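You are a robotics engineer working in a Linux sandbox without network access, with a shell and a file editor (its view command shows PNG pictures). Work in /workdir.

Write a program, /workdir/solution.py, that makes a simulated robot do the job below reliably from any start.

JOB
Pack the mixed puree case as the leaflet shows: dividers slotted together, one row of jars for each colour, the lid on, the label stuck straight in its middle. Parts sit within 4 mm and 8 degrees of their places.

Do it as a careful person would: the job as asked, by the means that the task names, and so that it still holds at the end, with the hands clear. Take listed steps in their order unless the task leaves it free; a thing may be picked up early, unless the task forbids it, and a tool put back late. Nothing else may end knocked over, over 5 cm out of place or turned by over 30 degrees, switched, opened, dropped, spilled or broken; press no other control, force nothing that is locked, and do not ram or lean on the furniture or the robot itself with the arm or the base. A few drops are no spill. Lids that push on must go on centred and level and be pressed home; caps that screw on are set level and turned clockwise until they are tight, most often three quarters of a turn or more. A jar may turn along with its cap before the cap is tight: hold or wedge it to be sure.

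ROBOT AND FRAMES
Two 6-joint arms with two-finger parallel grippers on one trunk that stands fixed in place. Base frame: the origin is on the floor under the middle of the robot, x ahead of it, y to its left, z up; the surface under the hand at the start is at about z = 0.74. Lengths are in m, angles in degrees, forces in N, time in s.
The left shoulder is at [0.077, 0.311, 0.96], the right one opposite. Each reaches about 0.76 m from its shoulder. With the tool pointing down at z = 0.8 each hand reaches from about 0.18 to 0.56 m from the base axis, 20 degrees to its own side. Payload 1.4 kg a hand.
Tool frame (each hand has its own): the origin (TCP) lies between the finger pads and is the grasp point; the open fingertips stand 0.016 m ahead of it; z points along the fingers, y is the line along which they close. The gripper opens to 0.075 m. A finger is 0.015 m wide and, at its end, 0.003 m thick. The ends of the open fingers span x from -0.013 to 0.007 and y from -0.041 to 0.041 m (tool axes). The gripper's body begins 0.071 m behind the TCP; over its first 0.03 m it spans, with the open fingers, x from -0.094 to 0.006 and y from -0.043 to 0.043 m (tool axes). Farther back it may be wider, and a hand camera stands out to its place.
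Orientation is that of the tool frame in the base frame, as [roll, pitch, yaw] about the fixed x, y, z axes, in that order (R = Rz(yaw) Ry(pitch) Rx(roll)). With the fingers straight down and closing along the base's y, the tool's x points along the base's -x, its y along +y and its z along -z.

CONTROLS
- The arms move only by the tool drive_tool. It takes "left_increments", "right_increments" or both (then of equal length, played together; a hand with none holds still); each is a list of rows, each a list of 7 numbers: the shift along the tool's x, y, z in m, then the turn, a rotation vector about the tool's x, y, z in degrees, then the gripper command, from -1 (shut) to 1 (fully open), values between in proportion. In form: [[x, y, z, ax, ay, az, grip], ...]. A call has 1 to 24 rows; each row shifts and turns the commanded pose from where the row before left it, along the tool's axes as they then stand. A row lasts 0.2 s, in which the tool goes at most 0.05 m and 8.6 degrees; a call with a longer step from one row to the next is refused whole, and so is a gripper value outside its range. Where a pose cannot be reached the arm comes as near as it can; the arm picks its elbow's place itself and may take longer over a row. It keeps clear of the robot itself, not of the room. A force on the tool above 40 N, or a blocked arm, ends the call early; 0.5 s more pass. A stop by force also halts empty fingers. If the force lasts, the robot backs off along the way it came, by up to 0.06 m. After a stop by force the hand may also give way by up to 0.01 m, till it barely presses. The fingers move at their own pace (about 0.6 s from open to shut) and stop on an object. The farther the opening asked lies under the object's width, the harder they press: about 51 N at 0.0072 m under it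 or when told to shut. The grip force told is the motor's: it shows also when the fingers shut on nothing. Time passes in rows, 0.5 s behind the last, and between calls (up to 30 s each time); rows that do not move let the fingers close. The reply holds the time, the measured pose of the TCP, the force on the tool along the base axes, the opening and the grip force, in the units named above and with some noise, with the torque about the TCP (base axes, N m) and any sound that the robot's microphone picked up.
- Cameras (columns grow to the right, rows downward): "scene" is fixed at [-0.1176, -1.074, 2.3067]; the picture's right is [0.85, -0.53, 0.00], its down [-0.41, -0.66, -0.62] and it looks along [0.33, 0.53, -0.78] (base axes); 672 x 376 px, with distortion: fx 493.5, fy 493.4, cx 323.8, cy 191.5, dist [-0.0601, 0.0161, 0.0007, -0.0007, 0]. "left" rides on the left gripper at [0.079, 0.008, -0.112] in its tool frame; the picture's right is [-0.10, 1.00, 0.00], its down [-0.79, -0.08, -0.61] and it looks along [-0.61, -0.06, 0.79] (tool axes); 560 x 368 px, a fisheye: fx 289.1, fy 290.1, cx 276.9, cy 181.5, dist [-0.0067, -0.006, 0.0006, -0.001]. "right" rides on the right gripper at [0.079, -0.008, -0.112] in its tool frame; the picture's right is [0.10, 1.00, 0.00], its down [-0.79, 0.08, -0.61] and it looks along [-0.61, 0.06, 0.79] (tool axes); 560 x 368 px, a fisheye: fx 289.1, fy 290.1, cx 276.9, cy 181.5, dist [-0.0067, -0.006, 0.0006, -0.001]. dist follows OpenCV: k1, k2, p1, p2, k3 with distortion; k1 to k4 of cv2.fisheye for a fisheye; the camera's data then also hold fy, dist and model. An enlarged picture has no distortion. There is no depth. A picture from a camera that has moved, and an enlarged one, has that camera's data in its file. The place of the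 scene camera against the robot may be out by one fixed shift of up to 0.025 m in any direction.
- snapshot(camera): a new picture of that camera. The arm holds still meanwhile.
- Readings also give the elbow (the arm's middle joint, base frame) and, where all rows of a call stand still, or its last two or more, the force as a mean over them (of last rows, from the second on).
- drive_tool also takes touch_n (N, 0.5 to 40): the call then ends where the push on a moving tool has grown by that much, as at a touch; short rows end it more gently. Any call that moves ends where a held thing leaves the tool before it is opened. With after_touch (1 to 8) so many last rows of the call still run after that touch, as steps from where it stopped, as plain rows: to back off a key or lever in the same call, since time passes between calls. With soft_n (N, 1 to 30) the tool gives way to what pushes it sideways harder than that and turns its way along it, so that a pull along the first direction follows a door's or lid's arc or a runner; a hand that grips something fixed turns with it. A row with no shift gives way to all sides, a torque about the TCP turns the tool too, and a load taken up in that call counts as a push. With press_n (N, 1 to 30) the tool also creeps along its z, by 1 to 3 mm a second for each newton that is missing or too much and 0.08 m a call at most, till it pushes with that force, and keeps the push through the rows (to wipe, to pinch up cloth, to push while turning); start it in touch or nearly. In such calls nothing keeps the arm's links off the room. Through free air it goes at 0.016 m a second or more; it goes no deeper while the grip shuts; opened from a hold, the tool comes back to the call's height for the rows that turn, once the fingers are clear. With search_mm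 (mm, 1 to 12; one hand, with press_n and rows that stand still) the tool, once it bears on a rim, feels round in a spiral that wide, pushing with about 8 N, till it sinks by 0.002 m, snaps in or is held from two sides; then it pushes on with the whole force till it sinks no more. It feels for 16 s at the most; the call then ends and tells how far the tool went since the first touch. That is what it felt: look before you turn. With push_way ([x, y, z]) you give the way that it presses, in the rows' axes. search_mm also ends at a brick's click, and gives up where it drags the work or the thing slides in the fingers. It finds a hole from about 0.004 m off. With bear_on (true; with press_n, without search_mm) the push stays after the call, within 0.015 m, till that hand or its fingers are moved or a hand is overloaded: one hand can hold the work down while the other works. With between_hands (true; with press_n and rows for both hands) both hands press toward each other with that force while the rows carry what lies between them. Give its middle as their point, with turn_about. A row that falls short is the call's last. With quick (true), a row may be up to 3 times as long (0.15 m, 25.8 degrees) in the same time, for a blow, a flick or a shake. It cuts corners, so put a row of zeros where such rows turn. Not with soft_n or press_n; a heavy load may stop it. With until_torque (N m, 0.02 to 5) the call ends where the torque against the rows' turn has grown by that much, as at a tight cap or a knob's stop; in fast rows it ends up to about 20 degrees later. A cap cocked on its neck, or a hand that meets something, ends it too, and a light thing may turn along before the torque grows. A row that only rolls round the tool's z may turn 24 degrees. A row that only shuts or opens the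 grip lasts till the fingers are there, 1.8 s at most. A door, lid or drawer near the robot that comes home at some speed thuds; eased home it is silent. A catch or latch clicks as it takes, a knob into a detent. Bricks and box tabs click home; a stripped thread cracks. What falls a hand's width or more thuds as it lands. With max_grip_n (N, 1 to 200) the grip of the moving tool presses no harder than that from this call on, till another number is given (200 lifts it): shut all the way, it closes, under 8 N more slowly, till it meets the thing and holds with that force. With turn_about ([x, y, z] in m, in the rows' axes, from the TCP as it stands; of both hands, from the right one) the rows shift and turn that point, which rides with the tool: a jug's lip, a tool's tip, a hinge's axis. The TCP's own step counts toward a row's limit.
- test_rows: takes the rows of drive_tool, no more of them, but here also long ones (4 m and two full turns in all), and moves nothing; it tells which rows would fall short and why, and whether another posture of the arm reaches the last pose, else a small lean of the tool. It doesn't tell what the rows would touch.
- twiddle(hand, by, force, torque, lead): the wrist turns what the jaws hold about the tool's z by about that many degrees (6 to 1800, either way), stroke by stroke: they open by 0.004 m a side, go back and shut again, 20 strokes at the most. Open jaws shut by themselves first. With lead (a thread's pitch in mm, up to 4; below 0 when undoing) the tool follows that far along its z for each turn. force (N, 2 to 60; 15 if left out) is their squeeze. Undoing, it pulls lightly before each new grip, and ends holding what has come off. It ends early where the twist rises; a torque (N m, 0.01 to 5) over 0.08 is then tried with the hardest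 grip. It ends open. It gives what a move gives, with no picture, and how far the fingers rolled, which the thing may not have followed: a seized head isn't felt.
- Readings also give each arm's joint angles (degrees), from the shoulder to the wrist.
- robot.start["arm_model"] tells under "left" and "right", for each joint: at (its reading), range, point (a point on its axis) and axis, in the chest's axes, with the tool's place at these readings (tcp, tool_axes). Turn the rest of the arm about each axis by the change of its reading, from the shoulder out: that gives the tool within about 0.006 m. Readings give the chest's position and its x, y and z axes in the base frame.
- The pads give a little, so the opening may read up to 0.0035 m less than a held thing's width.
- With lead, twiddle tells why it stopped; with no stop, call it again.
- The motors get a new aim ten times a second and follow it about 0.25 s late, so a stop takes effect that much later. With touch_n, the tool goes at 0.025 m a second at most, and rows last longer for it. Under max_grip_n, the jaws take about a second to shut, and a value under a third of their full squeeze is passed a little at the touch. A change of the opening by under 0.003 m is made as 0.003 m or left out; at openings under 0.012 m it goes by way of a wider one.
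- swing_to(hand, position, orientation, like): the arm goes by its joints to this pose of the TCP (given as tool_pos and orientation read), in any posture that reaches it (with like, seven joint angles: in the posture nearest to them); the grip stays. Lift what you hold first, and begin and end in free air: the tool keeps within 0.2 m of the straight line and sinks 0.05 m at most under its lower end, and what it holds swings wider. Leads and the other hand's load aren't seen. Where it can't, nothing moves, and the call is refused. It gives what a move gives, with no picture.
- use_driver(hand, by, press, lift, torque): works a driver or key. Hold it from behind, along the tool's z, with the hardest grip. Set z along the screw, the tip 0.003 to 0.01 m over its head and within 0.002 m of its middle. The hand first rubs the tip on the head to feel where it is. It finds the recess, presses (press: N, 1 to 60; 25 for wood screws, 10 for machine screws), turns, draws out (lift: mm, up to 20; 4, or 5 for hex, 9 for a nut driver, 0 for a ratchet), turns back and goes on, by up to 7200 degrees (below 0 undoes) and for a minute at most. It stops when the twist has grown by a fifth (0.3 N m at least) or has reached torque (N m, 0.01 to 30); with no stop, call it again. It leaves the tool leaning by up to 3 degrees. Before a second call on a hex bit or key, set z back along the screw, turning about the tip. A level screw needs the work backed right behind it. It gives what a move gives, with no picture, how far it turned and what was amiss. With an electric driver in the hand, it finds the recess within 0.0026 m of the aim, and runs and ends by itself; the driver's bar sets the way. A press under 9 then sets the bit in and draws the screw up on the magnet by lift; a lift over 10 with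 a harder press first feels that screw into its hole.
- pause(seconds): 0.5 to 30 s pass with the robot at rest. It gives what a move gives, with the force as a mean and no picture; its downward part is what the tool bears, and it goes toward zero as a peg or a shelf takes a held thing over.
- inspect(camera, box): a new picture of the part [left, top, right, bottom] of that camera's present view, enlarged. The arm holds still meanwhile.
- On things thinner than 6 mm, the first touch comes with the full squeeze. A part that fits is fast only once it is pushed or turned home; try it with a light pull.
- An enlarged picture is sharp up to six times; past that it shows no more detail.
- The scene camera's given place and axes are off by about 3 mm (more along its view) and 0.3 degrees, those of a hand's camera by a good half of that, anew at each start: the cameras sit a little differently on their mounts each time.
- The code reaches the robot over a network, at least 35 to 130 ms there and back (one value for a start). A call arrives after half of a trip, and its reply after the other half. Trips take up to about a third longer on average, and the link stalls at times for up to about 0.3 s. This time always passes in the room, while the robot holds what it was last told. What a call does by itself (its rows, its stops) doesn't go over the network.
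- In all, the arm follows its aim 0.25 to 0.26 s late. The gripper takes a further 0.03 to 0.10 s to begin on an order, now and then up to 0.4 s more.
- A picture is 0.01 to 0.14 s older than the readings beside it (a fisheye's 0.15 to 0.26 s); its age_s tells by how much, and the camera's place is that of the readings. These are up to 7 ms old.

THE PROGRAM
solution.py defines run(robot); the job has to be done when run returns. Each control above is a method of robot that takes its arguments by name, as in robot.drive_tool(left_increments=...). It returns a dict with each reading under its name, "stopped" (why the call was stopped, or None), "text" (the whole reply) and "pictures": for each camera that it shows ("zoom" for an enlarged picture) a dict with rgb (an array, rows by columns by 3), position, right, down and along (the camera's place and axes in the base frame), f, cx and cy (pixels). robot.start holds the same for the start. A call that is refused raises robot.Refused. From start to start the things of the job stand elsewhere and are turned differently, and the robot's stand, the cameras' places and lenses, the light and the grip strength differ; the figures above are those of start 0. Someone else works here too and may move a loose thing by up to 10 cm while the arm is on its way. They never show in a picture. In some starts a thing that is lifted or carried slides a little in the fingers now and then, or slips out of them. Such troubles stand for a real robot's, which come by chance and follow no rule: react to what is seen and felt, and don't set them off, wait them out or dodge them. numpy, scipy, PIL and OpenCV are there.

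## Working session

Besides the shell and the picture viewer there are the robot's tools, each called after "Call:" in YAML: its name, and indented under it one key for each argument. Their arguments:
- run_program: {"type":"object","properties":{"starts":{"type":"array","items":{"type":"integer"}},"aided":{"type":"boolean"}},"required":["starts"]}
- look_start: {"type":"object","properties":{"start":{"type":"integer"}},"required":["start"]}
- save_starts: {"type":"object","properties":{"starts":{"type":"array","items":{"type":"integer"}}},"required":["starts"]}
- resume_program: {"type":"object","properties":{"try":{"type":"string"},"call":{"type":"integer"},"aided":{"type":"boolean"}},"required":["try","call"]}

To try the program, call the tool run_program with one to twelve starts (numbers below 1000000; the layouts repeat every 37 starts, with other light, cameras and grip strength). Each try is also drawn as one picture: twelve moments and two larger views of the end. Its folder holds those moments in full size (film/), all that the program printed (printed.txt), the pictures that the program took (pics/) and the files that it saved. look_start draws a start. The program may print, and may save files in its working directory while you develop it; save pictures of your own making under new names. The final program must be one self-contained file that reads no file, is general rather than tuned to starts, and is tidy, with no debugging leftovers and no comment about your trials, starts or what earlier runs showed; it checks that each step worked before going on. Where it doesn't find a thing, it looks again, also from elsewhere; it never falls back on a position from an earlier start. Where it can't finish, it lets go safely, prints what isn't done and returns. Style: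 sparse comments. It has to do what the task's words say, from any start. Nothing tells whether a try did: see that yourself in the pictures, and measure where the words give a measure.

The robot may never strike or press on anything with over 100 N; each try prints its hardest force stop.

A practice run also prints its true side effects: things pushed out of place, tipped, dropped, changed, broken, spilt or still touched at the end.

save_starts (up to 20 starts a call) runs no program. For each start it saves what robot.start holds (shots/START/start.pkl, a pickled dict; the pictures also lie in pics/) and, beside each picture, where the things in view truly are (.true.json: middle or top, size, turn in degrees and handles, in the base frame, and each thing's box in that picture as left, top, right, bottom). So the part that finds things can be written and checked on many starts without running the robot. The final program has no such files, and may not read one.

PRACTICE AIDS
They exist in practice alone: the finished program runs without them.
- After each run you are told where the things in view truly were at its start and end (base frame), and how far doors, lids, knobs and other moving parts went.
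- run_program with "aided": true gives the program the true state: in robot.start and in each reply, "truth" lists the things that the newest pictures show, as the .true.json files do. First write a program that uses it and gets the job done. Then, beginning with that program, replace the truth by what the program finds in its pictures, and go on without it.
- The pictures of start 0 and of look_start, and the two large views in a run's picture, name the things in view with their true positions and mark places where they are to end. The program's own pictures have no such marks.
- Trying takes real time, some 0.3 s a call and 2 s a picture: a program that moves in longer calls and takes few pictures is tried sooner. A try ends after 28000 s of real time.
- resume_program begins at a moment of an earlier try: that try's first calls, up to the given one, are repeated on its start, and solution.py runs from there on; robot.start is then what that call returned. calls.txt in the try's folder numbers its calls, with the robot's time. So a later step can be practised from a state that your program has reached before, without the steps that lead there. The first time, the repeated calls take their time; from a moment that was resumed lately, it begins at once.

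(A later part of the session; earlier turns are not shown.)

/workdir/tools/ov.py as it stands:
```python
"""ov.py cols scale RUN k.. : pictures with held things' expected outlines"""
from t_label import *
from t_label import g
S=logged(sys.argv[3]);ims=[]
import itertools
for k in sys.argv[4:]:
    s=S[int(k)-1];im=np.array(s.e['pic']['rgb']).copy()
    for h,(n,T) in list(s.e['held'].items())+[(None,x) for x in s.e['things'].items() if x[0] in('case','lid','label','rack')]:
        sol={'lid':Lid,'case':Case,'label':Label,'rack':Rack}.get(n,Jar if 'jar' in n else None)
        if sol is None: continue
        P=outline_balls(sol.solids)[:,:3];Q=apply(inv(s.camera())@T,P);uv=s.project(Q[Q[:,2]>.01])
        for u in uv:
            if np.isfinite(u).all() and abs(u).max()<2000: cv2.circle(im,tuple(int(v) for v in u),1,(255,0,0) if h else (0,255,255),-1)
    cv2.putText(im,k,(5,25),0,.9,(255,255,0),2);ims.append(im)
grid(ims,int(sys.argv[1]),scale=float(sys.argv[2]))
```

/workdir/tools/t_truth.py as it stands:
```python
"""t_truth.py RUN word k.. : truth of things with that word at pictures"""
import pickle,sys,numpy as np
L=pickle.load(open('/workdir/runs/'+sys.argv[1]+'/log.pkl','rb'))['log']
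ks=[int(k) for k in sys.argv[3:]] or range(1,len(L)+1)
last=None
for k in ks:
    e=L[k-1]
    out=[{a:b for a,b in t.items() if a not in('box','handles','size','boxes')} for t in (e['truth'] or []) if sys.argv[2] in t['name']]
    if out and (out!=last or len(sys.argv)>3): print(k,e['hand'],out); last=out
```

View /tmp/m.png

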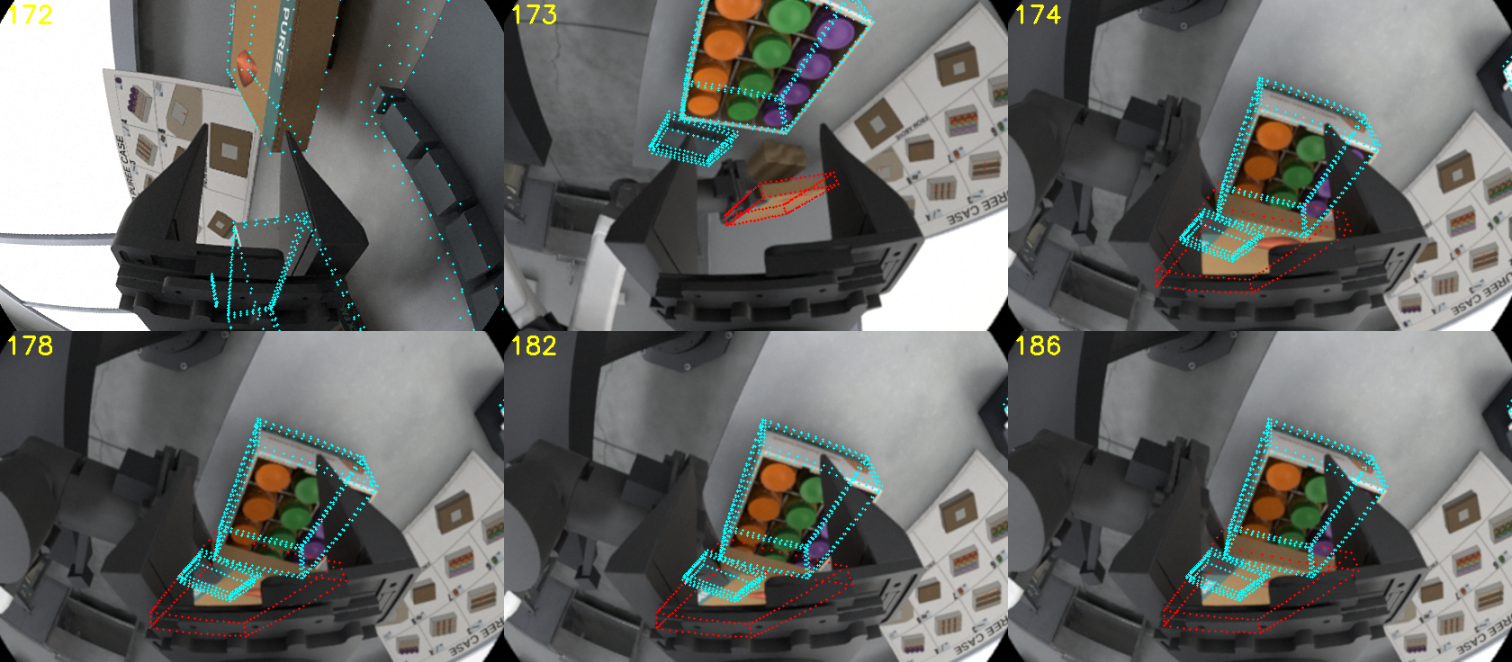

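```bash
cd /workdir/tools; grep -v "text \[\]" ../runs/056_start45/log.txt | sed -n '/^#131\//,/^#137/p' | cut -c1-200; sed -n '844,858p' ../runs/056_start45/calls.txt;  timeout 200 python ov.py 3 .9 056_start45 131 132 133 134 136 138 139 140 174; python t_truth.py 056_start45 lid | cut -c1-200;  python t_truth.py 056_start45 holder | cut -c1-200; cat ../src/label.py
```

```text
#131/842 check right lid n158/158 odd0.8 d[ 2.  -0.9  0.9] [0.  0.  0.2]
#132/844 check right lid n151/151 odd1.4 d[0.3 1.2 0.4] [ 0.1  0.  -0. ]
#132/844 note strain 1.583
#132/844 note lid plan (0.4539 -0.4390 0.7694|[ 0.   0.  -6.6]) [-15.  90.  36.  24.]
#133/848 check right lid n80/81 odd1.5 d[-0.9  1.6 -0.2] [ 0.1  0.  -0.1]
#133/852 pinched 0.0429 0.04696
#133/853 text ['stopped in row 4 (right hand): the held thing left the tool; the commanded pose is now the measured one']
#133/853 note lost lid stopped in row 4 (right hand): the held thing left the tool; the commanded pose is now the measured one
#133/853 stopped right the lid slipped out
#133/853 note trouble the lid slipped out
#133/853 state 2
#133/855 text ['heard: thud, thud']
#134/859 check right case n103/103 odd0.9 d[ 0.5  0.8 -0.5] [ 0.1  0.  -0. ]
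#135/861 check right case n113/113 odd1.3 d[ 1.3  0.3 -0.2] [ 0.1 -0.1  0. ]
#141/876 check left case n106/106 odd0.9 d[-1.2 -2.1 -0.5] [-0.  -0.1  0.3]
#142/878 check left case n77/77 odd2.0 d[ 1.4  1.4 -0.4] [ 0.  -0.1 -0.2]
#147/890 cap purple jar 1 n30/30 odd0.1 d[ 0.2 -0.1  0.2] [-0.  0. -0.] 1 0.7292
#147/890 cap purple jar 1 n29/29 odd1.3 d[-0.  -2.5  0.4] [0. 0. 0.] 1 0.625
#147/890 cap purple jar 2 n30/48 odd0.9 d[ 1.8 -0.   0.1] [-0.  0.  0.] 1 1
#147/890 cap purple jar 2 n38/48 odd1.4 d[2.6 0.6 0.2] [-0.  0.  0.] 1 1
#147/890 cap purple jar 2 n31/48 odd0.5 d[ 0.5 -0.8  0.2] [0. 0. 0.] 1 1
#147/890 cap purple jar 2 n30/41 odd1.1 d[ 2.1 -0.3 -0.2] [-0.  0.  0.] 1 0.9375
#147/890 cap purple jar 3 n27/48 odd0.8 d[1.6 0.4 0. ] [-0.  0.  0.] 1 1
#147/890 cap purple jar 3 n29/48 odd0.6 d[ 0.3  1.2 -0.2] [-0.  0.  0.] 1 1
#147/890 cap purple jar 3 n30/48 odd0.5 d[0.7 0.1 0.5] [0. 0. 0.] 1 1
#147/890 cap purple jar 3 n29/48 odd0.7 d[1.3 0.2 0.2] [-0.  0.  0.] 1 1
#147/890 cap purple jar 4 n28/48 odd0.6 d[ 0.2  1.1 -0.2] [-0.  0.  0.] 1 1
#147/890 cap green jar 1 n24/48 odd0.9 d[ 0.5  1.7 -0.1] [-0.  0.  0.] 1 1
#147/890 cap green jar 1 n36/41 odd0.7 d[-0.7 -0.6  0.7] [0. 0. 0.] 1 1
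#147/890 cap green jar 1 n42/48 odd0.4 d[ 0.3 -0.2  0.6] [0. 0. 0.] 1 1
#147/890 cap green jar 2 n23/48 odd1.4 d[ 1.8  1.9 -0.6] [-0.  0.  0.] 1 1
#147/890 cap green jar 2 n28/48 odd1.7 d[ 2.3  2.4 -0.4] [-0.  0.  0.] 1 1
#147/890 cap green jar 2 n32/48 odd0.8 d[ 1.4 -0.9 -0.1] [0. 0. 0.] 1 1
#147/890 cap green jar 2 n35/48 odd0.9 d[1.8 0.2 0. ] [0. 0. 0.] 1 1
#147/890 cap green jar 3 n27/48 odd0.6 d[0.2 1.3 0.1] [-0.  0.  0.] 1 1
#147/890 cap green jar 3 n24/48 odd0.9 d[1.1 1.4 0.1] [-0.  0.  0.] 1 1
#147/890 cap green jar 3 n34/48 odd1.0 d[-0.1 -2.   0.3] [0. 0. 0.] 1 1
#147/890 cap green jar 3 n27/48 odd0.6 d[ 1.1 -0.3  0.4] [0. 0. 0.] 1 1
#147/890 cap green jar 4 n28/48 odd0.6 d[0.9 0.6 0.4] [-0.  0.  0.] 1 1
#147/890 cap green jar 4 n22/48 odd0.6 d[0.4 1.2 0.1] [-0.  0.  0.] 0.9993 1
#147/890 cap green jar 4 n24/41 odd0.5 d[-0.9 -0.2  0.4] [ 0. -0. -0.] 1 1
#147/890 cap orange jar 1 n26/48 odd0.5 d[0. 1. 0.] [-0.  0.  0.] 0.9565 1
#147/890 cap orange jar 1 n22/48 odd0.9 d[ 0.1  1.7 -0.1] [-0.  0.  0.] 0.9837 1
#147/890 cap orange jar 1 n39/48 odd0.3 d[0.4 0.2 0.4] [0. 0. 0.] 1 1
#147/890 cap orange jar 1 n36/48 odd0.4 d[0.5 0.5 0.2] [-0.  0.  0.] 1 1
#147/890 cap orange jar 2 n20/48 odd1.1 d[-1.1  2.   0.2] [-0. -0.  0.] 0.9986 1
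#147/890 cap orange jar 2 n22/48 odd0.8 d[ 0.3  1.5 -0.1] [-0.  0.  0.] 1 1
#147/890 cap orange jar 2 n34/48 odd1.0 d[-1.5 -0.   1. ] [ 0. -0. -0.] 1 1
#147/890 cap orange jar 2 n34/40 odd0.7 d[-0.7  0.5  0.8] [-0.  0.  0.] 1 1
#147/890 cap orange jar 3 n24/48 odd1.4 d[0.3 2.7 0.2] [-0.  0.  0.] 1 1
#147/890 cap orange jar 3 n22/48 odd1.7 d[1.4 3.  0.2] [-0.  0.  0.] 0.8298 1
#147/890 cap orange jar 3 n37/48 odd0.4 d[ 0.1 -0.3  0.5] [0. 0. 0.] 1 1
#147/890 cap orange jar 3 n25/48 odd0.7 d[1.3 0.5 0.3] [0. 0. 0.] 1 1
#147/890 cap orange jar 4 n19/30 odd1.5 d[-2.5 -1.3  0.5] [ 0. -0. -0.] 0.9602 0.7083
#147/890 cap orange jar 4 n22/48 odd0.7 d[0.8 1.  0.3] [-0.  0.  0.] 0.01694 1
#147/890 cap orange jar 4 n28/48 odd1.0 d[-1.5 -1.3  0. ] [ 0. -0. -0.] 1 1
#147/890 cap orange jar 4 n22/39 odd0.8 d[-1.4  0.1  0.5] [ 0. -0. -0.] 1 1
#148/893 spot right lid None -0 (0.1000 -0.8000 0.7965|[0. 0. 0.])
#148/893 spot right lid None -0 (0.1000 -0.7730 0.7965|[0. 0. 0.])
#148/893 spot right lid None -0 (0.1000 -0.7460 0.7965|[0. 0. 0.])
#148/893 spot right lid None -0 (0.1000 -0.7190 0.7965|[0. 0. 0.])
#148/893 spot right lid None -0 (0.1000 -0.6920 0.7965|[0. 0. 0.])
#149/895 spot right lid None 0.1411 (0.6730 -0.2690 0.7965|[  0.   0. 105.])
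#149/895 spot right lid None 0.1194 (0.6520 -0.2810 0.7965|[  0.   0. 110.])
#149/895 spot right lid None 0.1023 (0.6760 -0.2930 0.7965|[  0.   0. 120.])
#149/895 spot right lid None 0.1008 (0.6490 -0.2570 0.7965|[ 0.  0. 95.])
#149/895 spot right lid None 0.09392 (0.6550 -0.3050 0.7965|[  0.   0. 120.])
#150/897 spot right lid None -0 (0.1000 -0.8000 0.7965|[0. 0. 0.])
#150/897 spot right lid None -0 (0.1000 -0.7730 0.7965|[0. 0. 0.])
#150/897 spot right lid None -0 (0.1000 -0.7460 0.7965|[0. 0. 0.])
#150/897 spot right lid None -0 (0.1000 -0.7190 0.7965|[0. 0. 0.])
#150/897 spot right lid None -0 (0.1000 -0.6920 0.7965|[0. 0. 0.])
#151/899 spot right lid None 0.1495 (0.6790 -0.2780 0.7965|[ 0.  0. 95.])
#151/899 spot right lid None 0.1194 (0.6640 -0.2570 0.7965|[ 0.  0. 85.])
#151/899 spot right lid None 0.1154 (0.6520 -0.2780 0.7965|[ 0.  0. 95.])
#151/899 spot right lid None 0.07598 (0.6400 -0.2540 0.7965|[ 0.  0. 85.])
#151/899 spot right lid None 0.07073 (0.6280 -0.2750 0.7965|[  0.   0. 100.])
#152/901 spot right lid None 0 (0.1000 -0.8000 0.7965|[0. 0. 0.])
#152/901 spot right lid None 0 (0.1000 -0.7730 0.7965|[0. 0. 0.])
#152/901 spot right lid None 0 (0.1000 -0.7460 0.7965|[0. 0. 0.])
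#152/901 spot right lid None 0 (0.1000 -0.7190 0.7965|[0. 0. 0.])
#152/901 spot right lid None -0 (0.1000 -0.6920 0.7965|[0. 0. 0.])
#153/904 spot right lid None 0.08164 (0.6370 -0.4610 0.7965|[ 0.  0. 20.])
#153/904 spot right lid None 0.07895 (0.5980 -0.4790 0.7965|[ 0.  0. 50.])
#153/904 spot right lid None 0.07453 (0.6550 -0.4430 0.7965|[ 0.  0. 10.])
#153/904 spot right lid None 0.05238 (0.6130 -0.4580 0.7965|[ 0.  0. 40.])
#153/904 spot right lid None 0.04045 (0.6310 -0.4370 0.7965|[ 0.  0. 10.])
#154/906 spot right lid None 0.1429 (0.4210 -0.3620 0.7965|[ 0.  0. 20.])
#154/906 spot right lid None 0.1429 (0.4300 -0.3860 0.7965|[ 0.  0. 15.])
#154/906 spot right lid None 0.1429 (0.4360 -0.4100 0.7965|[ 0.  0. 15.])
#154/906 spot right lid None 0.1382 (0.4480 -0.4310 0.7965|[ 0.  0. 10.])
#154/906 spot right lid None 0.1314 (0.4210 -0.3350 0.7965|[ 0.  0. 20.])
#155/908 spot right lid None -0 (0.1000 -0.8000 0.7965|[0. 0. 0.])
#155/908 spot right lid None -0 (0.1000 -0.7730 0.7965|[0. 0. 0.])
#155/908 spot right lid None -0 (0.1000 -0.7460 0.7965|[0. 0. 0.])
#155/908 spot right lid None -0 (0.1000 -0.7190 0.7965|[0. 0. 0.])
#155/908 spot right lid None -0 (0.1000 -0.6920 0.7965|[0. 0. 0.])
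#156/910 spot right lid None -0 (0.1000 -0.8000 0.7965|[0. 0. 0.])
#156/910 spot right lid None -0 (0.1000 -0.7730 0.7965|[0. 0. 0.])
#156/910 spot right lid None 0 (0.1000 -0.7460 0.7965|[0. 0. 0.])
#156/910 spot right lid None 0 (0.1000 -0.7190 0.7965|[0. 0. 0.])
#156/910 spot right lid None -0 (0.1000 -0.6920 0.7965|[0. 0. 0.])
#156/910 note trouble the lid is not to be seen
#156/910 state 2
#157/914 check right case n103/103 odd0.6 d[ 0.2  1.5 -0.4] [ 0.1  0.  -0.3]
#158/916 check right case n93/93 odd1.3 d[ 1.3 -0.  -0.1] [ 0.  -0.   0.1]
#164/931 check left case n108/108 odd0.5 d[-1.4 -1.6 -0. ] [ 0.  -0.   0.3]
#165/933 check left case n82/82 odd1.3 d[ 1.1  0.7 -0.4] [ 0.  -0.1 -0.1]
#170/945 cap purple jar 1 n30/31 odd0.1 d[0.1 0.  0.2] [-0.  0. -0.] 1 0.7292
#170/945 cap purple jar 1 n31/31 odd1.1 d[-0.2 -2.1  0.4] [0. 0. 0.] 1 0.6875
#170/945 cap purple jar 2 n28/48 odd0.9 d[ 1.6 -0.6  0.3] [-0.  0.  0.] 1 1
#170/945 cap purple jar 2 n26/48 odd1.0 d[ 1.6  1.  -0.2] [-0.  0.  0.] 1 1
#170/945 cap purple jar 2 n30/48 odd0.4 d[ 0.7 -0.4  0.2] [0. 0. 0.] 1 1
#170/945 cap purple jar 2 n30/43 odd1.2 d[ 1.9 -1.3  0. ] [0. 0. 0.] 1 1
#170/945 cap purple jar 3 n29/48 odd0.8 d[1.5 0.5 0. ] [-0.  0.  0.] 1 1
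#170/945 cap purple jar 3 n27/48 odd0.6 d[ 0.5  1.  -0.1] [-0.  0.  0.] 1 1
#170/945 cap purple jar 3 n28/48 odd0.5 d[0.7 0.5 0.4] [-0.  0.  0.] 1 1
#170/945 cap purple jar 3 n28/48 odd0.7 d[ 1.4 -0.1  0.2] [-0.  0.  0.] 1 1
#170/945 cap purple jar 4 n27/48 odd0.7 d[ 0.5  1.2 -0.2] [-0.  0.  0.] 1 1
#170/945 cap green jar 1 n24/36 odd1.0 d[-0.4  1.9 -0.1] [-0. -0.  0.] 1 0.7708
#170/945 cap green jar 1 n23/48 odd0.9 d[ 0.5  1.6 -0.1] [-0.  0.  0.] 1 1
#170/945 cap green jar 1 n34/36 odd0.7 d[-0.9  0.1  0.8] [0. 0. 0.] 1 1
#170/945 cap green jar 1 n44/48 odd0.4 d[0.5 0.2 0.5] [0. 0. 0.] 1 1
#170/945 cap green jar 2 n22/48 odd1.0 d[ 1.9  0.2 -0.3] [-0.  0.  0.] 1 1
#170/945 cap green jar 2 n25/48 odd1.4 d[ 2.   1.9 -0.4] [-0.  0.  0.] 1 1
#170/945 cap green jar 2 n37/48 odd0.7 d[ 1.3 -0.6  0.1] [0. 0. 0.] 1 1
#170/945 cap green jar 2 n38/48 odd1.3 d[ 2.5  0.7 -0. ] [-0.  0.  0.] 1 1
#170/945 cap green jar 3 n29/48 odd0.7 d[ 0.4  1.2 -0.1] [-0.  0.  0.] 1 1
#170/945 cap green jar 3 n27/48 odd0.9 d[1.4 1.3 0.2] [-0.  0.  0.] 1 1
#170/945 cap green jar 3 n33/48 odd0.8 d[-0.  -1.5  0.3] [0. 0. 0.] 1 1
#170/945 cap green jar 3 n33/48 odd0.6 d[ 0.9 -0.1  0.5] [0. 0. 0.] 1 1
#170/945 cap green jar 4 n28/48 odd0.7 d[1.1 0.5 0.4] [-0.  0.  0.] 1 1
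#170/945 cap green jar 4 n22/48 odd0.5 d[0.5 0.9 0.1] [-0.  0.  0.] 0.9974 1
#170/945 cap green jar 4 n33/48 odd0.9 d[-0.3 -1.6  0.4] [0. 0. 0.] 1 1
#170/945 cap orange jar 1 n26/48 odd0.8 d[-0.   1.6  0. ] [-0.  0.  0.] 0.9779 1
#170/945 cap orange jar 1 n24/48 odd0.7 d[ 0.7  1.1 -0.1] [-0.  0.  0.] 0.9931 1
#170/945 cap orange jar 1 n46/48 odd0.4 d[0.3 0.4 0.6] [ 0.  0. -0.] 1 1
#170/945 cap orange jar 1 n39/48 odd0.4 d[0.6 0.4 0.3] [0. 0. 0.] 1 1
#170/945 cap orange jar 2 n23/48 odd1.1 d[-0.8  1.9  0.2] [-0. -0.  0.] 0.999 1
#170/945 cap orange jar 2 n23/48 odd1.3 d[-0.   2.6  0.2] [-0.  0.  0.] 1 1
#170/945 cap orange jar 2 n39/48 odd1.0 d[-1.4  0.4  1.1] [ 0. -0. -0.] 1 1
#170/945 cap orange jar 2 n44/46 odd0.7 d[-0.6  0.2  1. ] [0. 0. 0.] 1 1
#170/945 cap orange jar 3 n20/42 odd0.3 d[0.5 0.1 0.2] [-0.  0.  0.] 1 1
#170/945 cap orange jar 3 n19/45 odd1.5 d[1.3 2.8 0.1] [-0.  0.  0.] 0.8385 1
#170/945 cap orange jar 3 n29/48 odd0.6 d[0.3 0.7 0.6] [0. 0. 0.] 1 1
#170/945 cap orange jar 3 n28/48 odd0.9 d[1.1 1.2 0.6] [-0.  0.  0.] 1 1
#170/945 cap orange jar 4 n20/45 odd0.7 d[0.8 1.2 0.3] [-0.  0.  0.] 0.1187 1
#170/945 cap orange jar 4 n29/48 odd0.8 d[-1.5 -0.6  0.2] [ 0. -0. -0.] 1 1
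#170/945 cap orange jar 4 n23/38 odd0.9 d[-1.8 -0.2  0.5] [ 0. -0. -0.] 1 1
#171/948 spot right lid None 0.1429 (0.2980 -0.3290 0.7965|[ 0.  0. 30.])
#171/948 spot right lid None 0.1429 (0.3100 -0.3500 0.7965|[ 0.  0. 30.])
#171/948 spot right lid None 0.1429 (0.3220 -0.3740 0.7965|[ 0.  0. 25.])
#171/948 spot right lid None 0.1429 (0.3250 0.1540 0.7965|[  0.   0. 155.])
#171/948 spot right lid None 0.1429 (0.3310 0.1780 0.7965|[  0.   0. 155.])
#172/950 spot right lid n150/150 odd5.9 d[ 8.8 -4.9  3.5] [12.9  0.1 -3. ] 0.3898 (0.3190 -0.4040 0.7965|[  0.   0. 155.])
#172/950 spot right lid n103/150 odd5.0 d[ 13.4 -11.6 -10.9] [ 8.5 -4.5  0.3] 0.3093 (0.3400 -0.4160 0.7965|[  0.   0. 155.])
#172/950 spot right lid None 0.2232 (0.2980 -0.3920 0.7965|[  0.   0. 155.])
#172/950 spot right lid None 0.2211 (0.3640 -0.4250 0.7965|[  0.   0. 155.])
#172/950 spot right lid None 0.183 (0.2740 -0.3830 0.7965|[  0.   0. 155.])
#173/952 check right lid n39/133 odd2.1 d[ 9.1 17.8  0.1] [ 0.  -0.  -2.5]
#173/952 spot right lid n126/126 odd5.4 d[ 8.4 -5.1  4.8] [11.9  0.6  2. ] 0.3331 (0.3190 -0.4040 0.7965|[  0.   0. 150.])
#173/952 spot right lid n126/126 odd7.0 d[32.  -5.   4.7] [11.8  0.5  2. ] 0.3062 (0.3400 -0.4160 0.7965|[  0.   0. 150.])
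#173/952 spot right lid None 0.2755 (0.2980 -0.3920 0.7965|[  0.   0. 150.])
#173/952 spot right lid None 0.2604 (0.2740 -0.3800 0.7965|[  0.   0. 150.])
#173/952 spot right lid None 0.2469 (0.3610 -0.4280 0.7965|[  0.   0. 150.])
#173/952 note strain 1.548
#173/952 note lid plan (0.3655 -0.5314 0.7648|[ 0.   0.  62.1]) [-15.  90.  24.  24.]
#174/955 note trouble the lid is not where it was
#174/955 state 2
#175/960 check right case n102/102 odd1.2 d[1.6 0.8 0.8] [-0.1 -0.  -0.5]
#176/962 check right case n90/90 odd1.6 d[ 1.4 -0.4  0.5] [-0.1 -0.1  0.1]
#185/983 check left case n111/111 odd0.7 d[-2.7 -1.7  0.2] [0.  0.  0.5]
#186/985 check left case n85/85 odd0.5 d[ 0.4  0.1 -0.2] [ 0. -0. -0.]
#194/1003 cap purple jar 1 n28/31 odd0.3 d[ 0.5 -0.1  0.1] [-0.  0. -0.] 1 0.75
#194/1003 cap purple jar 2 n22/48 odd0.9 d[ 1.3  1.1 -0.5] [-0.  0.  0.] 1 1
#194/1003 cap purple jar 2 n27/48 odd1.3 d[ 2.4  1.1 -0.4] [-0.  0.  0.] 1 1
#194/1003 cap purple jar 2 n33/48 odd1.0 d[ 0.9 -1.8  0.2] [0. 0. 0.] 1 1
#194/1003 cap purple jar 2 n29/41 odd1.0 d[ 1.8 -1.  -0.1] [0. 0. 0.] 1 1
#194/1003 cap purple jar 3 n24/48 odd0.9 d[ 1.8 -0.2  0.2] [-0.  0.  0.] 1 1
#194/1003 cap purple jar 3 n26/48 odd0.8 d[ 1.2  1.  -0.2] [-0.  0.  0.] 1 1
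#194/1003 cap purple jar 3 n25/48 odd0.5 d[0.8 0.  0.3] [-0.  0.  0.] 1 1
#194/1003 cap purple jar 3 n27/48 odd0.6 d[ 1.1 -0.3  0.4] [-0.  0.  0.] 1 1
#194/1003 cap purple jar 4 n24/48 odd0.5 d[-0.7  0.7 -0. ] [-0. -0. -0.] 1 1
#194/1003 cap green jar 1 n22/48 odd1.0 d[-0.2  2.  -0. ] [-0.  0.  0.] 1 1
#194/1003 cap green jar 1 n36/37 odd0.7 d[-0.8  0.3  0.8] [0. 0. 0.] 1 1
#194/1003 cap green jar 1 n44/48 odd0.5 d[-0.   0.   0.7] [0. 0. 0.] 1 1
#194/1003 cap green jar 2 n19/48 odd1.3 d[ 0.8  2.3 -0.6] [-0.  0.  0.] 1 1
#194/1003 cap green jar 2 n25/48 odd2.0 d[ 3.1  2.4 -0.6] [-0.  0.  0.] 1 1
#194/1003 cap green jar 2 n37/48 odd0.6 d[ 1.1 -0.5  0.1] [0. 0. 0.] 1 1
#194/1003 cap green jar 2 n39/48 odd1.1 d[2.1 0.1 0.1] [0. 0. 0.] 1 1
#194/1003 cap green jar 3 n26/48 odd0.8 d[ 1.   1.3 -0.2] [-0.  0.  0.] 1 1
#194/1003 cap green jar 3 n26/48 odd1.2 d[2.  1.2 0.1] [-0.  0.  0.] 1 1
#194/1003 cap green jar 3 n31/48 odd0.6 d[ 0.2 -1.1  0.3] [0. 0. 0.] 1 1
#194/1003 cap green jar 3 n29/48 odd0.4 d[ 0.3 -0.1  0.5] [0. 0. 0.] 1 1
#194/1003 cap green jar 4 n22/48 odd0.6 d[0.7 1.  0.1] [-0.  0.  0.] 1 1
#194/1003 cap green jar 4 n21/48 odd1.0 d[1.7 0.9 0.2] [-0.  0.  0.] 0.9996 1
#194/1003 cap green jar 4 n32/48 odd0.8 d[-0.2 -1.4  0.5] [0. 0. 0.] 1 1
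#194/1003 cap orange jar 1 n25/48 odd1.0 d[ 0.8  1.7 -0.4] [-0.  0.  0.] 0.9791 1
#194/1003 cap orange jar 1 n26/48 odd1.2 d[ 1.5  1.9 -0.5] [-0.  0.  0.] 0.9906 1
#194/1003 cap orange jar 1 n38/48 odd0.4 d[-0.3 -0.1  0.6] [ 0.  0. -0.] 1 1
#194/1003 cap orange jar 1 n34/48 odd0.3 d[ 0.1 -0.2  0.4] [0. 0. 0.] 1 1
#194/1003 cap orange jar 2 n22/48 odd1.0 d[-0.1  1.9 -0.1] [-0.  0.  0.] 0.9999 1
#194/1003 cap orange jar 2 n23/48 odd0.8 d[ 0.8  1.4 -0. ] [-0.  0.  0.] 1 1
#194/1003 cap orange jar 2 n38/48 odd1.0 d[-1.1  0.6  1.1] [ 0. -0. -0.] 1 1
#194/1003 cap orange jar 2 n35/48 odd1.0 d[-1.   1.   1.2] [0. 0. 0.] 1 1
< truncated lines 206-359 >
... 1 0.75
#263/1168 cap purple jar 2 n23/48 odd0.8 d[ 1.3 -0.8  0.2] [ 0.  0. -0.] 1 1
#263/1168 cap purple jar 2 n24/48 odd1.4 d[ 2.8 -0.3 -0.1] [ 0.  0. -0.] 1 1
#263/1168 cap purple jar 2 n31/48 odd0.4 d[ 0.6 -0.2  0.3] [0. 0. 0.] 1 1
#263/1168 cap purple jar 2 n26/42 odd0.9 d[ 1.8 -0.3 -0.2] [0. 0. 0.] 1 1
#263/1168 cap purple jar 3 n22/48 odd0.8 d[ 1.4 -0.5  0.1] [0. 0. 0.] 1 1
#263/1168 cap purple jar 3 n27/48 odd1.2 d[ 2.3 -0.   0.2] [-0.  0.  0.] 1 1
#263/1168 cap purple jar 3 n28/48 odd0.5 d[0.8 0.2 0.4] [-0.  0.  0.] 1 1
#263/1168 cap purple jar 3 n30/48 odd0.7 d[ 1.3 -0.1  0.3] [-0.  0.  0.] 1 1
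#263/1168 cap purple jar 4 n23/48 odd0.5 d[-0.  -0.7  0.5] [0. 0. 0.] 1 1
#263/1168 cap green jar 1 n31/48 odd1.1 d[ 1.6  1.4 -0.3] [-0.  0.  0.] 1 1
#263/1168 cap green jar 1 n35/35 odd0.7 d[-0.8  0.3  0.8] [0. 0. 0.] 1 1
#263/1168 cap green jar 1 n43/48 odd0.4 d[0.3 0.1 0.6] [0. 0. 0.] 1 1
#263/1168 cap green jar 2 n23/48 odd1.1 d[ 1.8  0.9 -0.5] [-0.  0.  0.] 1 1
#263/1168 cap green jar 2 n25/48 odd1.9 d[ 3.7  1.  -0.5] [-0.  0.  0.] 1 1
#263/1168 cap green jar 2 n37/48 odd0.7 d[ 1.2 -0.6  0.1] [0. 0. 0.] 1 1
#263/1168 cap green jar 2 n31/48 odd1.2 d[ 2.3  0.5 -0.2] [-0.  0.  0.] 1 1
#263/1168 cap green jar 3 n25/48 odd0.9 d[ 1.6 -0.6  0.2] [0. 0. 0.] 1 1
#263/1168 cap green jar 3 n24/48 odd1.4 d[ 2.7 -0.3  0.4] [0. 0. 0.] 1 1
#263/1168 cap green jar 3 n31/48 odd0.7 d[ 0.  -1.4  0.2] [0. 0. 0.] 1 1
#263/1168 cap green jar 3 n26/48 odd0.7 d[ 1.1 -0.8  0.3] [0. 0. 0.] 1 1
#263/1168 cap green jar 4 n22/48 odd1.0 d[ 1.6 -1.2  0.5] [0. 0. 0.] 1 1
#263/1168 cap green jar 4 n20/48 odd1.5 d[ 2.6 -1.   0.7] [0. 0. 0.] 0.9999 1
#263/1168 cap green jar 4 n28/48 odd0.8 d[-0.3 -1.4  0.4] [ 0. -0.  0.] 1 1
#263/1168 cap orange jar 1 n26/48 odd0.9 d[ 1.5  0.9 -0.4] [-0.  0.  0.] 0.9866 1
#263/1168 cap orange jar 1 n22/48 odd1.6 d[ 2.9  1.1 -0.8] [-0.  0. -0.] 0.9938 1
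#263/1168 cap orange jar 1 n41/48 odd0.6 d[0.4 0.8 0.5] [ 0.  0. -0.] 1 1
#263/1168 cap orange jar 1 n39/48 odd0.4 d[0.4 0.3 0.4] [0. 0. 0.] 1 1
#263/1168 cap orange jar 2 n27/48 odd1.2 d[-0.1  2.5  0.2] [-0.  0.  0.] 1 1
#263/1168 cap orange jar 2 n23/48 odd1.3 d[2.2 1.4 0.2] [-0.  0.  0.] 1 1
#263/1168 cap orange jar 2 n39/48 odd1.0 d[-1.3  0.5  1.2] [ 0. -0. -0.] 1 1
#263/1168 cap orange jar 2 n37/48 odd0.8 d[-0.5  0.6  1. ] [0. 0. 0.] 1 1
#263/1168 cap orange jar 3 n25/48 odd1.1 d[ 1.6  1.5 -0.1] [-0.  0.  0.] 1 1
#263/1168 cap orange jar 3 n23/46 odd0.9 d[ 1.8 -0.3  0.1] [0. 0. 0.] 0.7555 1
#263/1168 cap orange jar 3 n31/48 odd0.6 d[0.5 0.8 0.6] [0. 0. 0.] 1 1
#263/1168 cap orange jar 3 n35/48 odd0.8 d[1.1 0.8 0.7] [0. 0. 0.] 1 1
#263/1168 cap orange jar 4 n14/30 odd1.2 d[-0.8 -2.2  0.5] [ 0. -0. -0.] 0.9145 0.6875
#263/1168 cap orange jar 4 n18/45 odd0.9 d[ 0.9 -1.4  0.4] [ 0.  0. -0.] 0.3648 1
#263/1168 cap orange jar 4 n29/48 odd0.7 d[-1.3 -0.8  0.2] [ 0. -0. -0.] 1 1
#263/1168 cap orange jar 4 n24/39 odd1.0 d[-1.9 -0.2  0.5] [ 0. -0. -0.] 1 1
#264/1171 check right lid n63/142 odd3.5 d[ 5.5 -2.8 -5.2] [ 0.  -0.1  0. ]
#264/1171 check right lid n64/142 odd3.2 d[ 5.7 -2.8 -5.2] [ 0.  -0.1 -0. ]
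#264/1171 spot right lid n140/143 odd4.5 d[ 3.6 -4.1  4.9] [ 9.9 -0.2 -3. ] 0.4022 (0.3190 -0.3980 0.7965|[  0.   0. 155.])
#264/1171 spot right lid n114/147 odd4.0 d[-0.  -3.1  2.9] [ 8.7 -0.3 -3. ] 0.3414 (0.3490 -0.4130 0.7965|[  0.   0. 155.])
#264/1171 spot right lid None 0.3 (0.2980 -0.3860 0.7965|[  0.   0. 150.])
#264/1171 spot right lid None 0.247 (0.2770 -0.3740 0.7965|[  0.   0. 150.])
#264/1171 spot right lid None 0.2043 (0.3700 -0.4250 0.7965|[  0.   0. 150.])
#265/1173 check right lid n58/129 odd4.5 d[17.9 11.1  3.9] [ 0.   0.1 -0.6]
#265/1173 spot right lid n126/126 odd4.5 d[ 7.8 -4.5  5.5] [9.5 0.7 2. ] 0.3537 (0.3220 -0.4010 0.7965|[  0.   0. 150.])
#265/1173 spot right lid n126/126 odd6.2 d[31.3 -4.4  5.4] [9.5 0.5 2. ] 0.306 (0.3430 -0.4130 0.7965|[  0.   0. 150.])
#265/1173 spot right lid None 0.2796 (0.3010 -0.3890 0.7965|[  0.   0. 150.])
#265/1173 spot right lid None 0.2754 (0.2800 -0.3770 0.7965|[  0.   0. 150.])
#265/1173 spot right lid None 0.2459 (0.3670 -0.4220 0.7965|[  0.   0. 155.])
#265/1173 note strain 1.297
#265/1173 note lid plan (0.3694 -0.5282 0.7672|[ 0.   0.  62.2]) [-15.  90.  18.  18.]
#266/1177 note trouble the lid is not where it was
844 1209.9 s snapshot
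845 1212.1 s drive_tool
846 1217.6 s drive_tool
847 1219.2 s drive_tool
848 1219.3 s snapshot
849 1221.5 s drive_tool
850 1222.5 s drive_tool
851 1224.9 s drive_tool
852 1227.5 s drive_tool
853 1229.8 s drive_tool
854 1230.6 s swing_to
855 1236.1 s drive_tool
856 1238.1 s drive_tool
857 1239.3 s drive_tool
858 1243.8 s drive_tool


LABEL_JAWS, FLAP, OVER_LABEL = .024, -.0127, (.24, 0, 12)
ON_FINGER = np.diag([.003, .003, .002, .1, .1, .1]) ** 2
ON_LID = np.diag([.003, .003, .0003, .15, .01, .04]) ** 2


def on_label(side, turn, roll, dip=0., twist=0.):
    """The hand's pose on a near corner of the label; the twist starts the peel."""
    return pose([side * .028, -.025, 0], ry(-side * twist) @ rx(-dip) @ pinch(np.pi / 2 + turn, 0, roll)) @ inv(TIP)


def laying(grip, dip, slope, height=0.):
    """The hand's pose over the label's place, with the flap at a dip and the rest sloping down to the far edge."""
    run = Label.B - FLAP
    return pose([0, Label.B - run * np.cos(slope), height + run * np.sin(slope)], rx(-dip)) @ pose([0, -FLAP, 0]) @ grip


def undrooped(in_hand):
    """The hand's pose on the held label's flap, and the angle by which the rest droops."""
    up = np.array([0, np.sign(in_hand[1, 2]), 0])
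    along = in_hand[:3, 0] * [1, 0, 1] / np.hypot(in_hand[0, 0], in_hand[2, 0])
    grip = pose([0, FLAP, 0]) @ inv(pose(apply(in_hand, [0, FLAP, 0]), np.c_[along, np.cross(up, along), up]))
    return grip, -np.arcsin((grip @ in_hand)[2, 1])


class Labelling(Closing):
    """Peels the label off by a corner and rolls it onto the lid."""

    def label_path(self, place, grip, dip):
        """The hand's poses: high over the lid, far edge down, laid up to the flap, drawn away."""
        poses = [place @ laying(grip, dip, slope, height) for slope, height in ((dip, .022), (dip, 0), (0, .001))]
        return poses + [backed(poses[-1], .03, .008)]

    def label_plans(self, top):
        """The ways to bring the label to a lid that lies at top: cost, pinch, turn on the lid and dip there."""
        arm, W = self.left, self.where(self.label)
        room, lid = self.room(arm, [self.label], True), Room([(top, Lid.solids[0])], [], [])
        for side, turn, roll in product((-1, 1), D(range(-8, 41, 8)), D([90, -90])):
            grip = side, side * turn, roll
            T = W @ on_label(*grip, D(25), D(9))
            poses = [backed(T, .035), T, raised(T, .05), W @ on_label(*grip, D(25), D(18))]
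            if not (self.reaches(arm, poses[3]) and all(self.allows(arm, room, P, LABEL_JAWS, .002) for P in poses[:3])):
                continue
            for F, dip in product((pose(), HALF_TURN), D([29, 36, 43])):
                path = self.label_path(top @ F, on_label(*grip), dip)
                space = min(arm.solve(P)[1] for P in poses + path)
                if space > self.margin and self.fits(arm, lid, raised(path[2], .004), .008, .002):
                    for cost, _ in self.viewpoints(self.right, top[:3, 3], *OVER_LABEL, path[::2]):
                        yield .1 / space + abs(turn - D(8)) + 3 * dip + cost / 5, grip, F, dip
                        break

    def peel(self, W, grip):
        """Lift the pinched corner in small steps; whether the label came along."""
        arm = self.left
        for twist in D([9, 18]):
            for height in (.006, .012, .018, .025, .032, .04):
                T = raised(W @ on_label(*grip, D(25), twist), height)
                arm.line(T, .003)
                LOG('peel', height, arm.miss(T, TIP[:3, 3])[0] * 1e3)
                if arm.miss(T, TIP[:3, 3])[0][2] > .008:
                    break
            else:
                return True
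        return False

    def fetch_label(self):
        arm = self.left
        self.park(self.right)
        arm.fingers(.075)
        self.cal.loosen('label', .004, .03)
        self.circle(arm, self.label, [(-25, 35, .18), (20, 42, .18)])
        plans = list(self.label_plans(self.where(self.lid))) or list(self.tight().label_plans(self.where(self.lid)))
        if not plans:
            raise Trouble('there is no way to take the label to the lid')
        _, grip, self.label_turn, self.label_dip = min(plans, key=lambda plan: plan[0])
        LOG('note', 'label plan', self.where(self.label), grip[0], np.degrees([*grip[1:], self.label_dip]))
        G = raised(on_label(*grip, D(25), D(9)), -.002)
        arm.fingers(LABEL_JAWS)
        self.travel(arm, backed(self.where(self.label) @ G, .045, .03))
        if not self.check(self.picture(arm), self.label, .5):
            raise Trouble('the label is not where it was')
        W = self.where(self.label)
        arm.line(backed(W @ G, .03), .008)
        arm.settle(backed(W @ G, .03), .002)
        arm.line(W @ G, .004)
        arm.settle(W @ G, .0015, TIP[:3, 3])
        arm.fingers(0, 50, 4)
        if not self.peel(W, grip):
            arm.line(W @ G, .004)
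            arm.fingers(LABEL_JAWS, rows=3)
            arm.line(backed(W @ G, .035), .006)
            raise Trouble('the label does not come off its feeder')
        arm.held, arm.in_hand = self.label, inv(on_label(*grip))
        self.standing.remove(self.label)
        arm.came = [backed(W @ G, .035), W @ G, raised(W @ G, .06)]
        arm.line(arm.came[-1], .006)

    def sight_label(self, shot, M, spread, pivot, part):
        """Fit the label beyond y = part, likely at M from its place with a spread about a pivot; None if it isn't seen."""
        T, cov = self.cal.expect(shot, 'lid')
        lid = fit_thing(shot, self.lid, T, 4 * cov)
        if not lid or lid['share'] < .5:
            raise Trouble('the lid is not where it was')
        place = lid['T'] @ self.label_turn
        fit = fit_thing(shot, Label(part), place @ M, seen_from(pose(-pivot), spread))
        LOG('sight', lid, fit, *([inv(place) @ fit['T'] @ pose([0, Label.B, 0])] if fit else []))
        return inv(place) @ fit['T'] if fit and fit['share'] > .6 else None

    def lay_label(self):
        """Set the far edge down and lower the rest onto the lid, keeping the edge on its line by sight."""
        arm, eye, dip = self.left, self.right, self.label_dip

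        def ahead():
            return self.label_path(self.where(self.lid) @ self.label_turn, inv(arm.in_hand), dip)
        LOG('state', self)
        self.travel(arm, ahead()[0])
        self.stand_by(eye, self.lid, (0, 0, 0), OVER_LABEL, lambda: ahead()[::2])
        arm.line(ahead()[0], .008)
        place, far = self.where(self.lid) @ self.label_turn, np.array([0, Label.B, 0])
        for height, scale in ((.009, 1), (.004, .3), (0, .3)):
            M = self.sight_label(self.picture(eye), inv(place) @ arm.tool() @ arm.in_hand, scale ** 2 * ON_FINGER,
                                 inv(arm.in_hand)[:3, 3], -Label.B if scale == 1 else FLAP)
            if M is None:
                arm.held = None
                raise Trouble('the label is not seen in the hand')
            arm.in_hand = inv(arm.tool()) @ place @ M
            grip, droop = undrooped(arm.in_hand)
            T = place @ laying(grip, dip, dip + droop, height)
            arm.line(T, .003)
            arm.settle(T, .0007, apply(arm.in_hand, far))
            LOG('hover', np.degrees(droop), arm.miss(T, apply(arm.in_hand, far))[0] @ place[:3, :3] * 1e3)
        fix = np.zeros(3)
        for slope in (dip + droop) * np.array([.8, .55, .3, 0, 0]):
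            T = place @ pose(fix) @ laying(grip, dip, slope, .001)
            arm.line(T, .002)
            arm.settle(T, .0007, TIP[:3, 3], 4)
            M = self.sight_label(self.picture(eye), pose(far, rx(-slope / 2)) @ pose(-far), ON_LID, far, -FLAP)
            miss = arm.miss(T, TIP[:3, 3])[0] @ place[:3, :3]
            LOG('lay', np.degrees(slope), fix * 1e3, miss * 1e3)
            if M is not None:
                fix = np.clip(fix - .8 * (apply(M, far) - far + miss) * [1, 1, 0], -.003, .003)
        if miss[2] < -.005:
            raise Trouble('the label does not get down to the lid')
        self.release_label(apply(place, [0, .022, 0]))

    def release_label(self, P):
        """Draw the fingers from under the label while the other hand pins it at P."""
        arm, pin = self.left, self.right
        arm.held = None
        room = self.room(pin, [self.lid, self.case, *self.packed])
        ways = [T for _, (T,) in self.touches([pin], [P], .006)]
        T = next((T for margin in (.012, .002) for T in ways if self.allows(pin, room, T, 0, margin)), None)
        LOG('note', 'pin', T)
        if T is not None:
            pin.fingers(0, 20)
            self.travel(pin, raised(T, .03))
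            pin.line(raised(T, .008), .008)
            pin.line(raised(T, -.006), .003, 3)
        self.let_go(arm, .012)
        arm.line(backed(arm.tool(), .03, .008), .003)
        pin.line(raised(pin.tool(), .03), .004)
        self.park(pin)
        self.withdraw(arm)

    def inspect_label(self):
        """The label's pose from its place; None if it isn't seen there."""
        eye = self.right
        eye.fingers(.075)
        self.park(self.left)
        for turn in (0, 35, -35):
            shot, = self.circle(eye, self.lid, [(turn, 15, .24)])
            M = self.sight_label(shot, pose(), np.diag([.005, .005, .001, .03, .03, .08]) ** 2, np.zeros(3), -Label.B)
            if M is not None:
                LOG('laid', M)
                return M
        return None

    def find_label(self):
        """A label that isn't on the lid is still on its feeder, or clings to the fingers."""
        arm = self.left
        self.park(self.right)
        if not self.spot(self.label, [self.look(arm, self.where(self.label)[:3, 3], .18, 0, 35)]):
            arm.fingers(0, 50, 4)
            arm.held = self.label

    def stick_label(self):
        if self.label in self.standing:
            self.fetch_label()
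        if self.left.held:
            self.lay_label()
        if self.inspect_label() is None:
            self.find_label()
            raise Trouble('the label is not seen on the lid')
        L = self.where(self.lid)
        spots = sorted(product(np.linspace(-.03, .03, 4), repeat=2), key=lambda p: np.hypot(*p))
        self.press(apply(L, [[x, y, 0] for x, y in spots]), .008)
        M = self.inspect_label()
        if M is None or np.linalg.norm((self.where(self.lid) - L)[:3, 3]) > .008:
            raise Trouble('the label has moved under the pressing')
        self.stuck = True
        shift, turn = np.hypot(*M[:2, 3]), abs(np.degrees(yaw_of(M)))
        if shift > .004 or turn > 8:
            print(f'Not done: the label is stuck {shift * 1000:.0f} mm and {turn:.0f} degrees from its place.')
```

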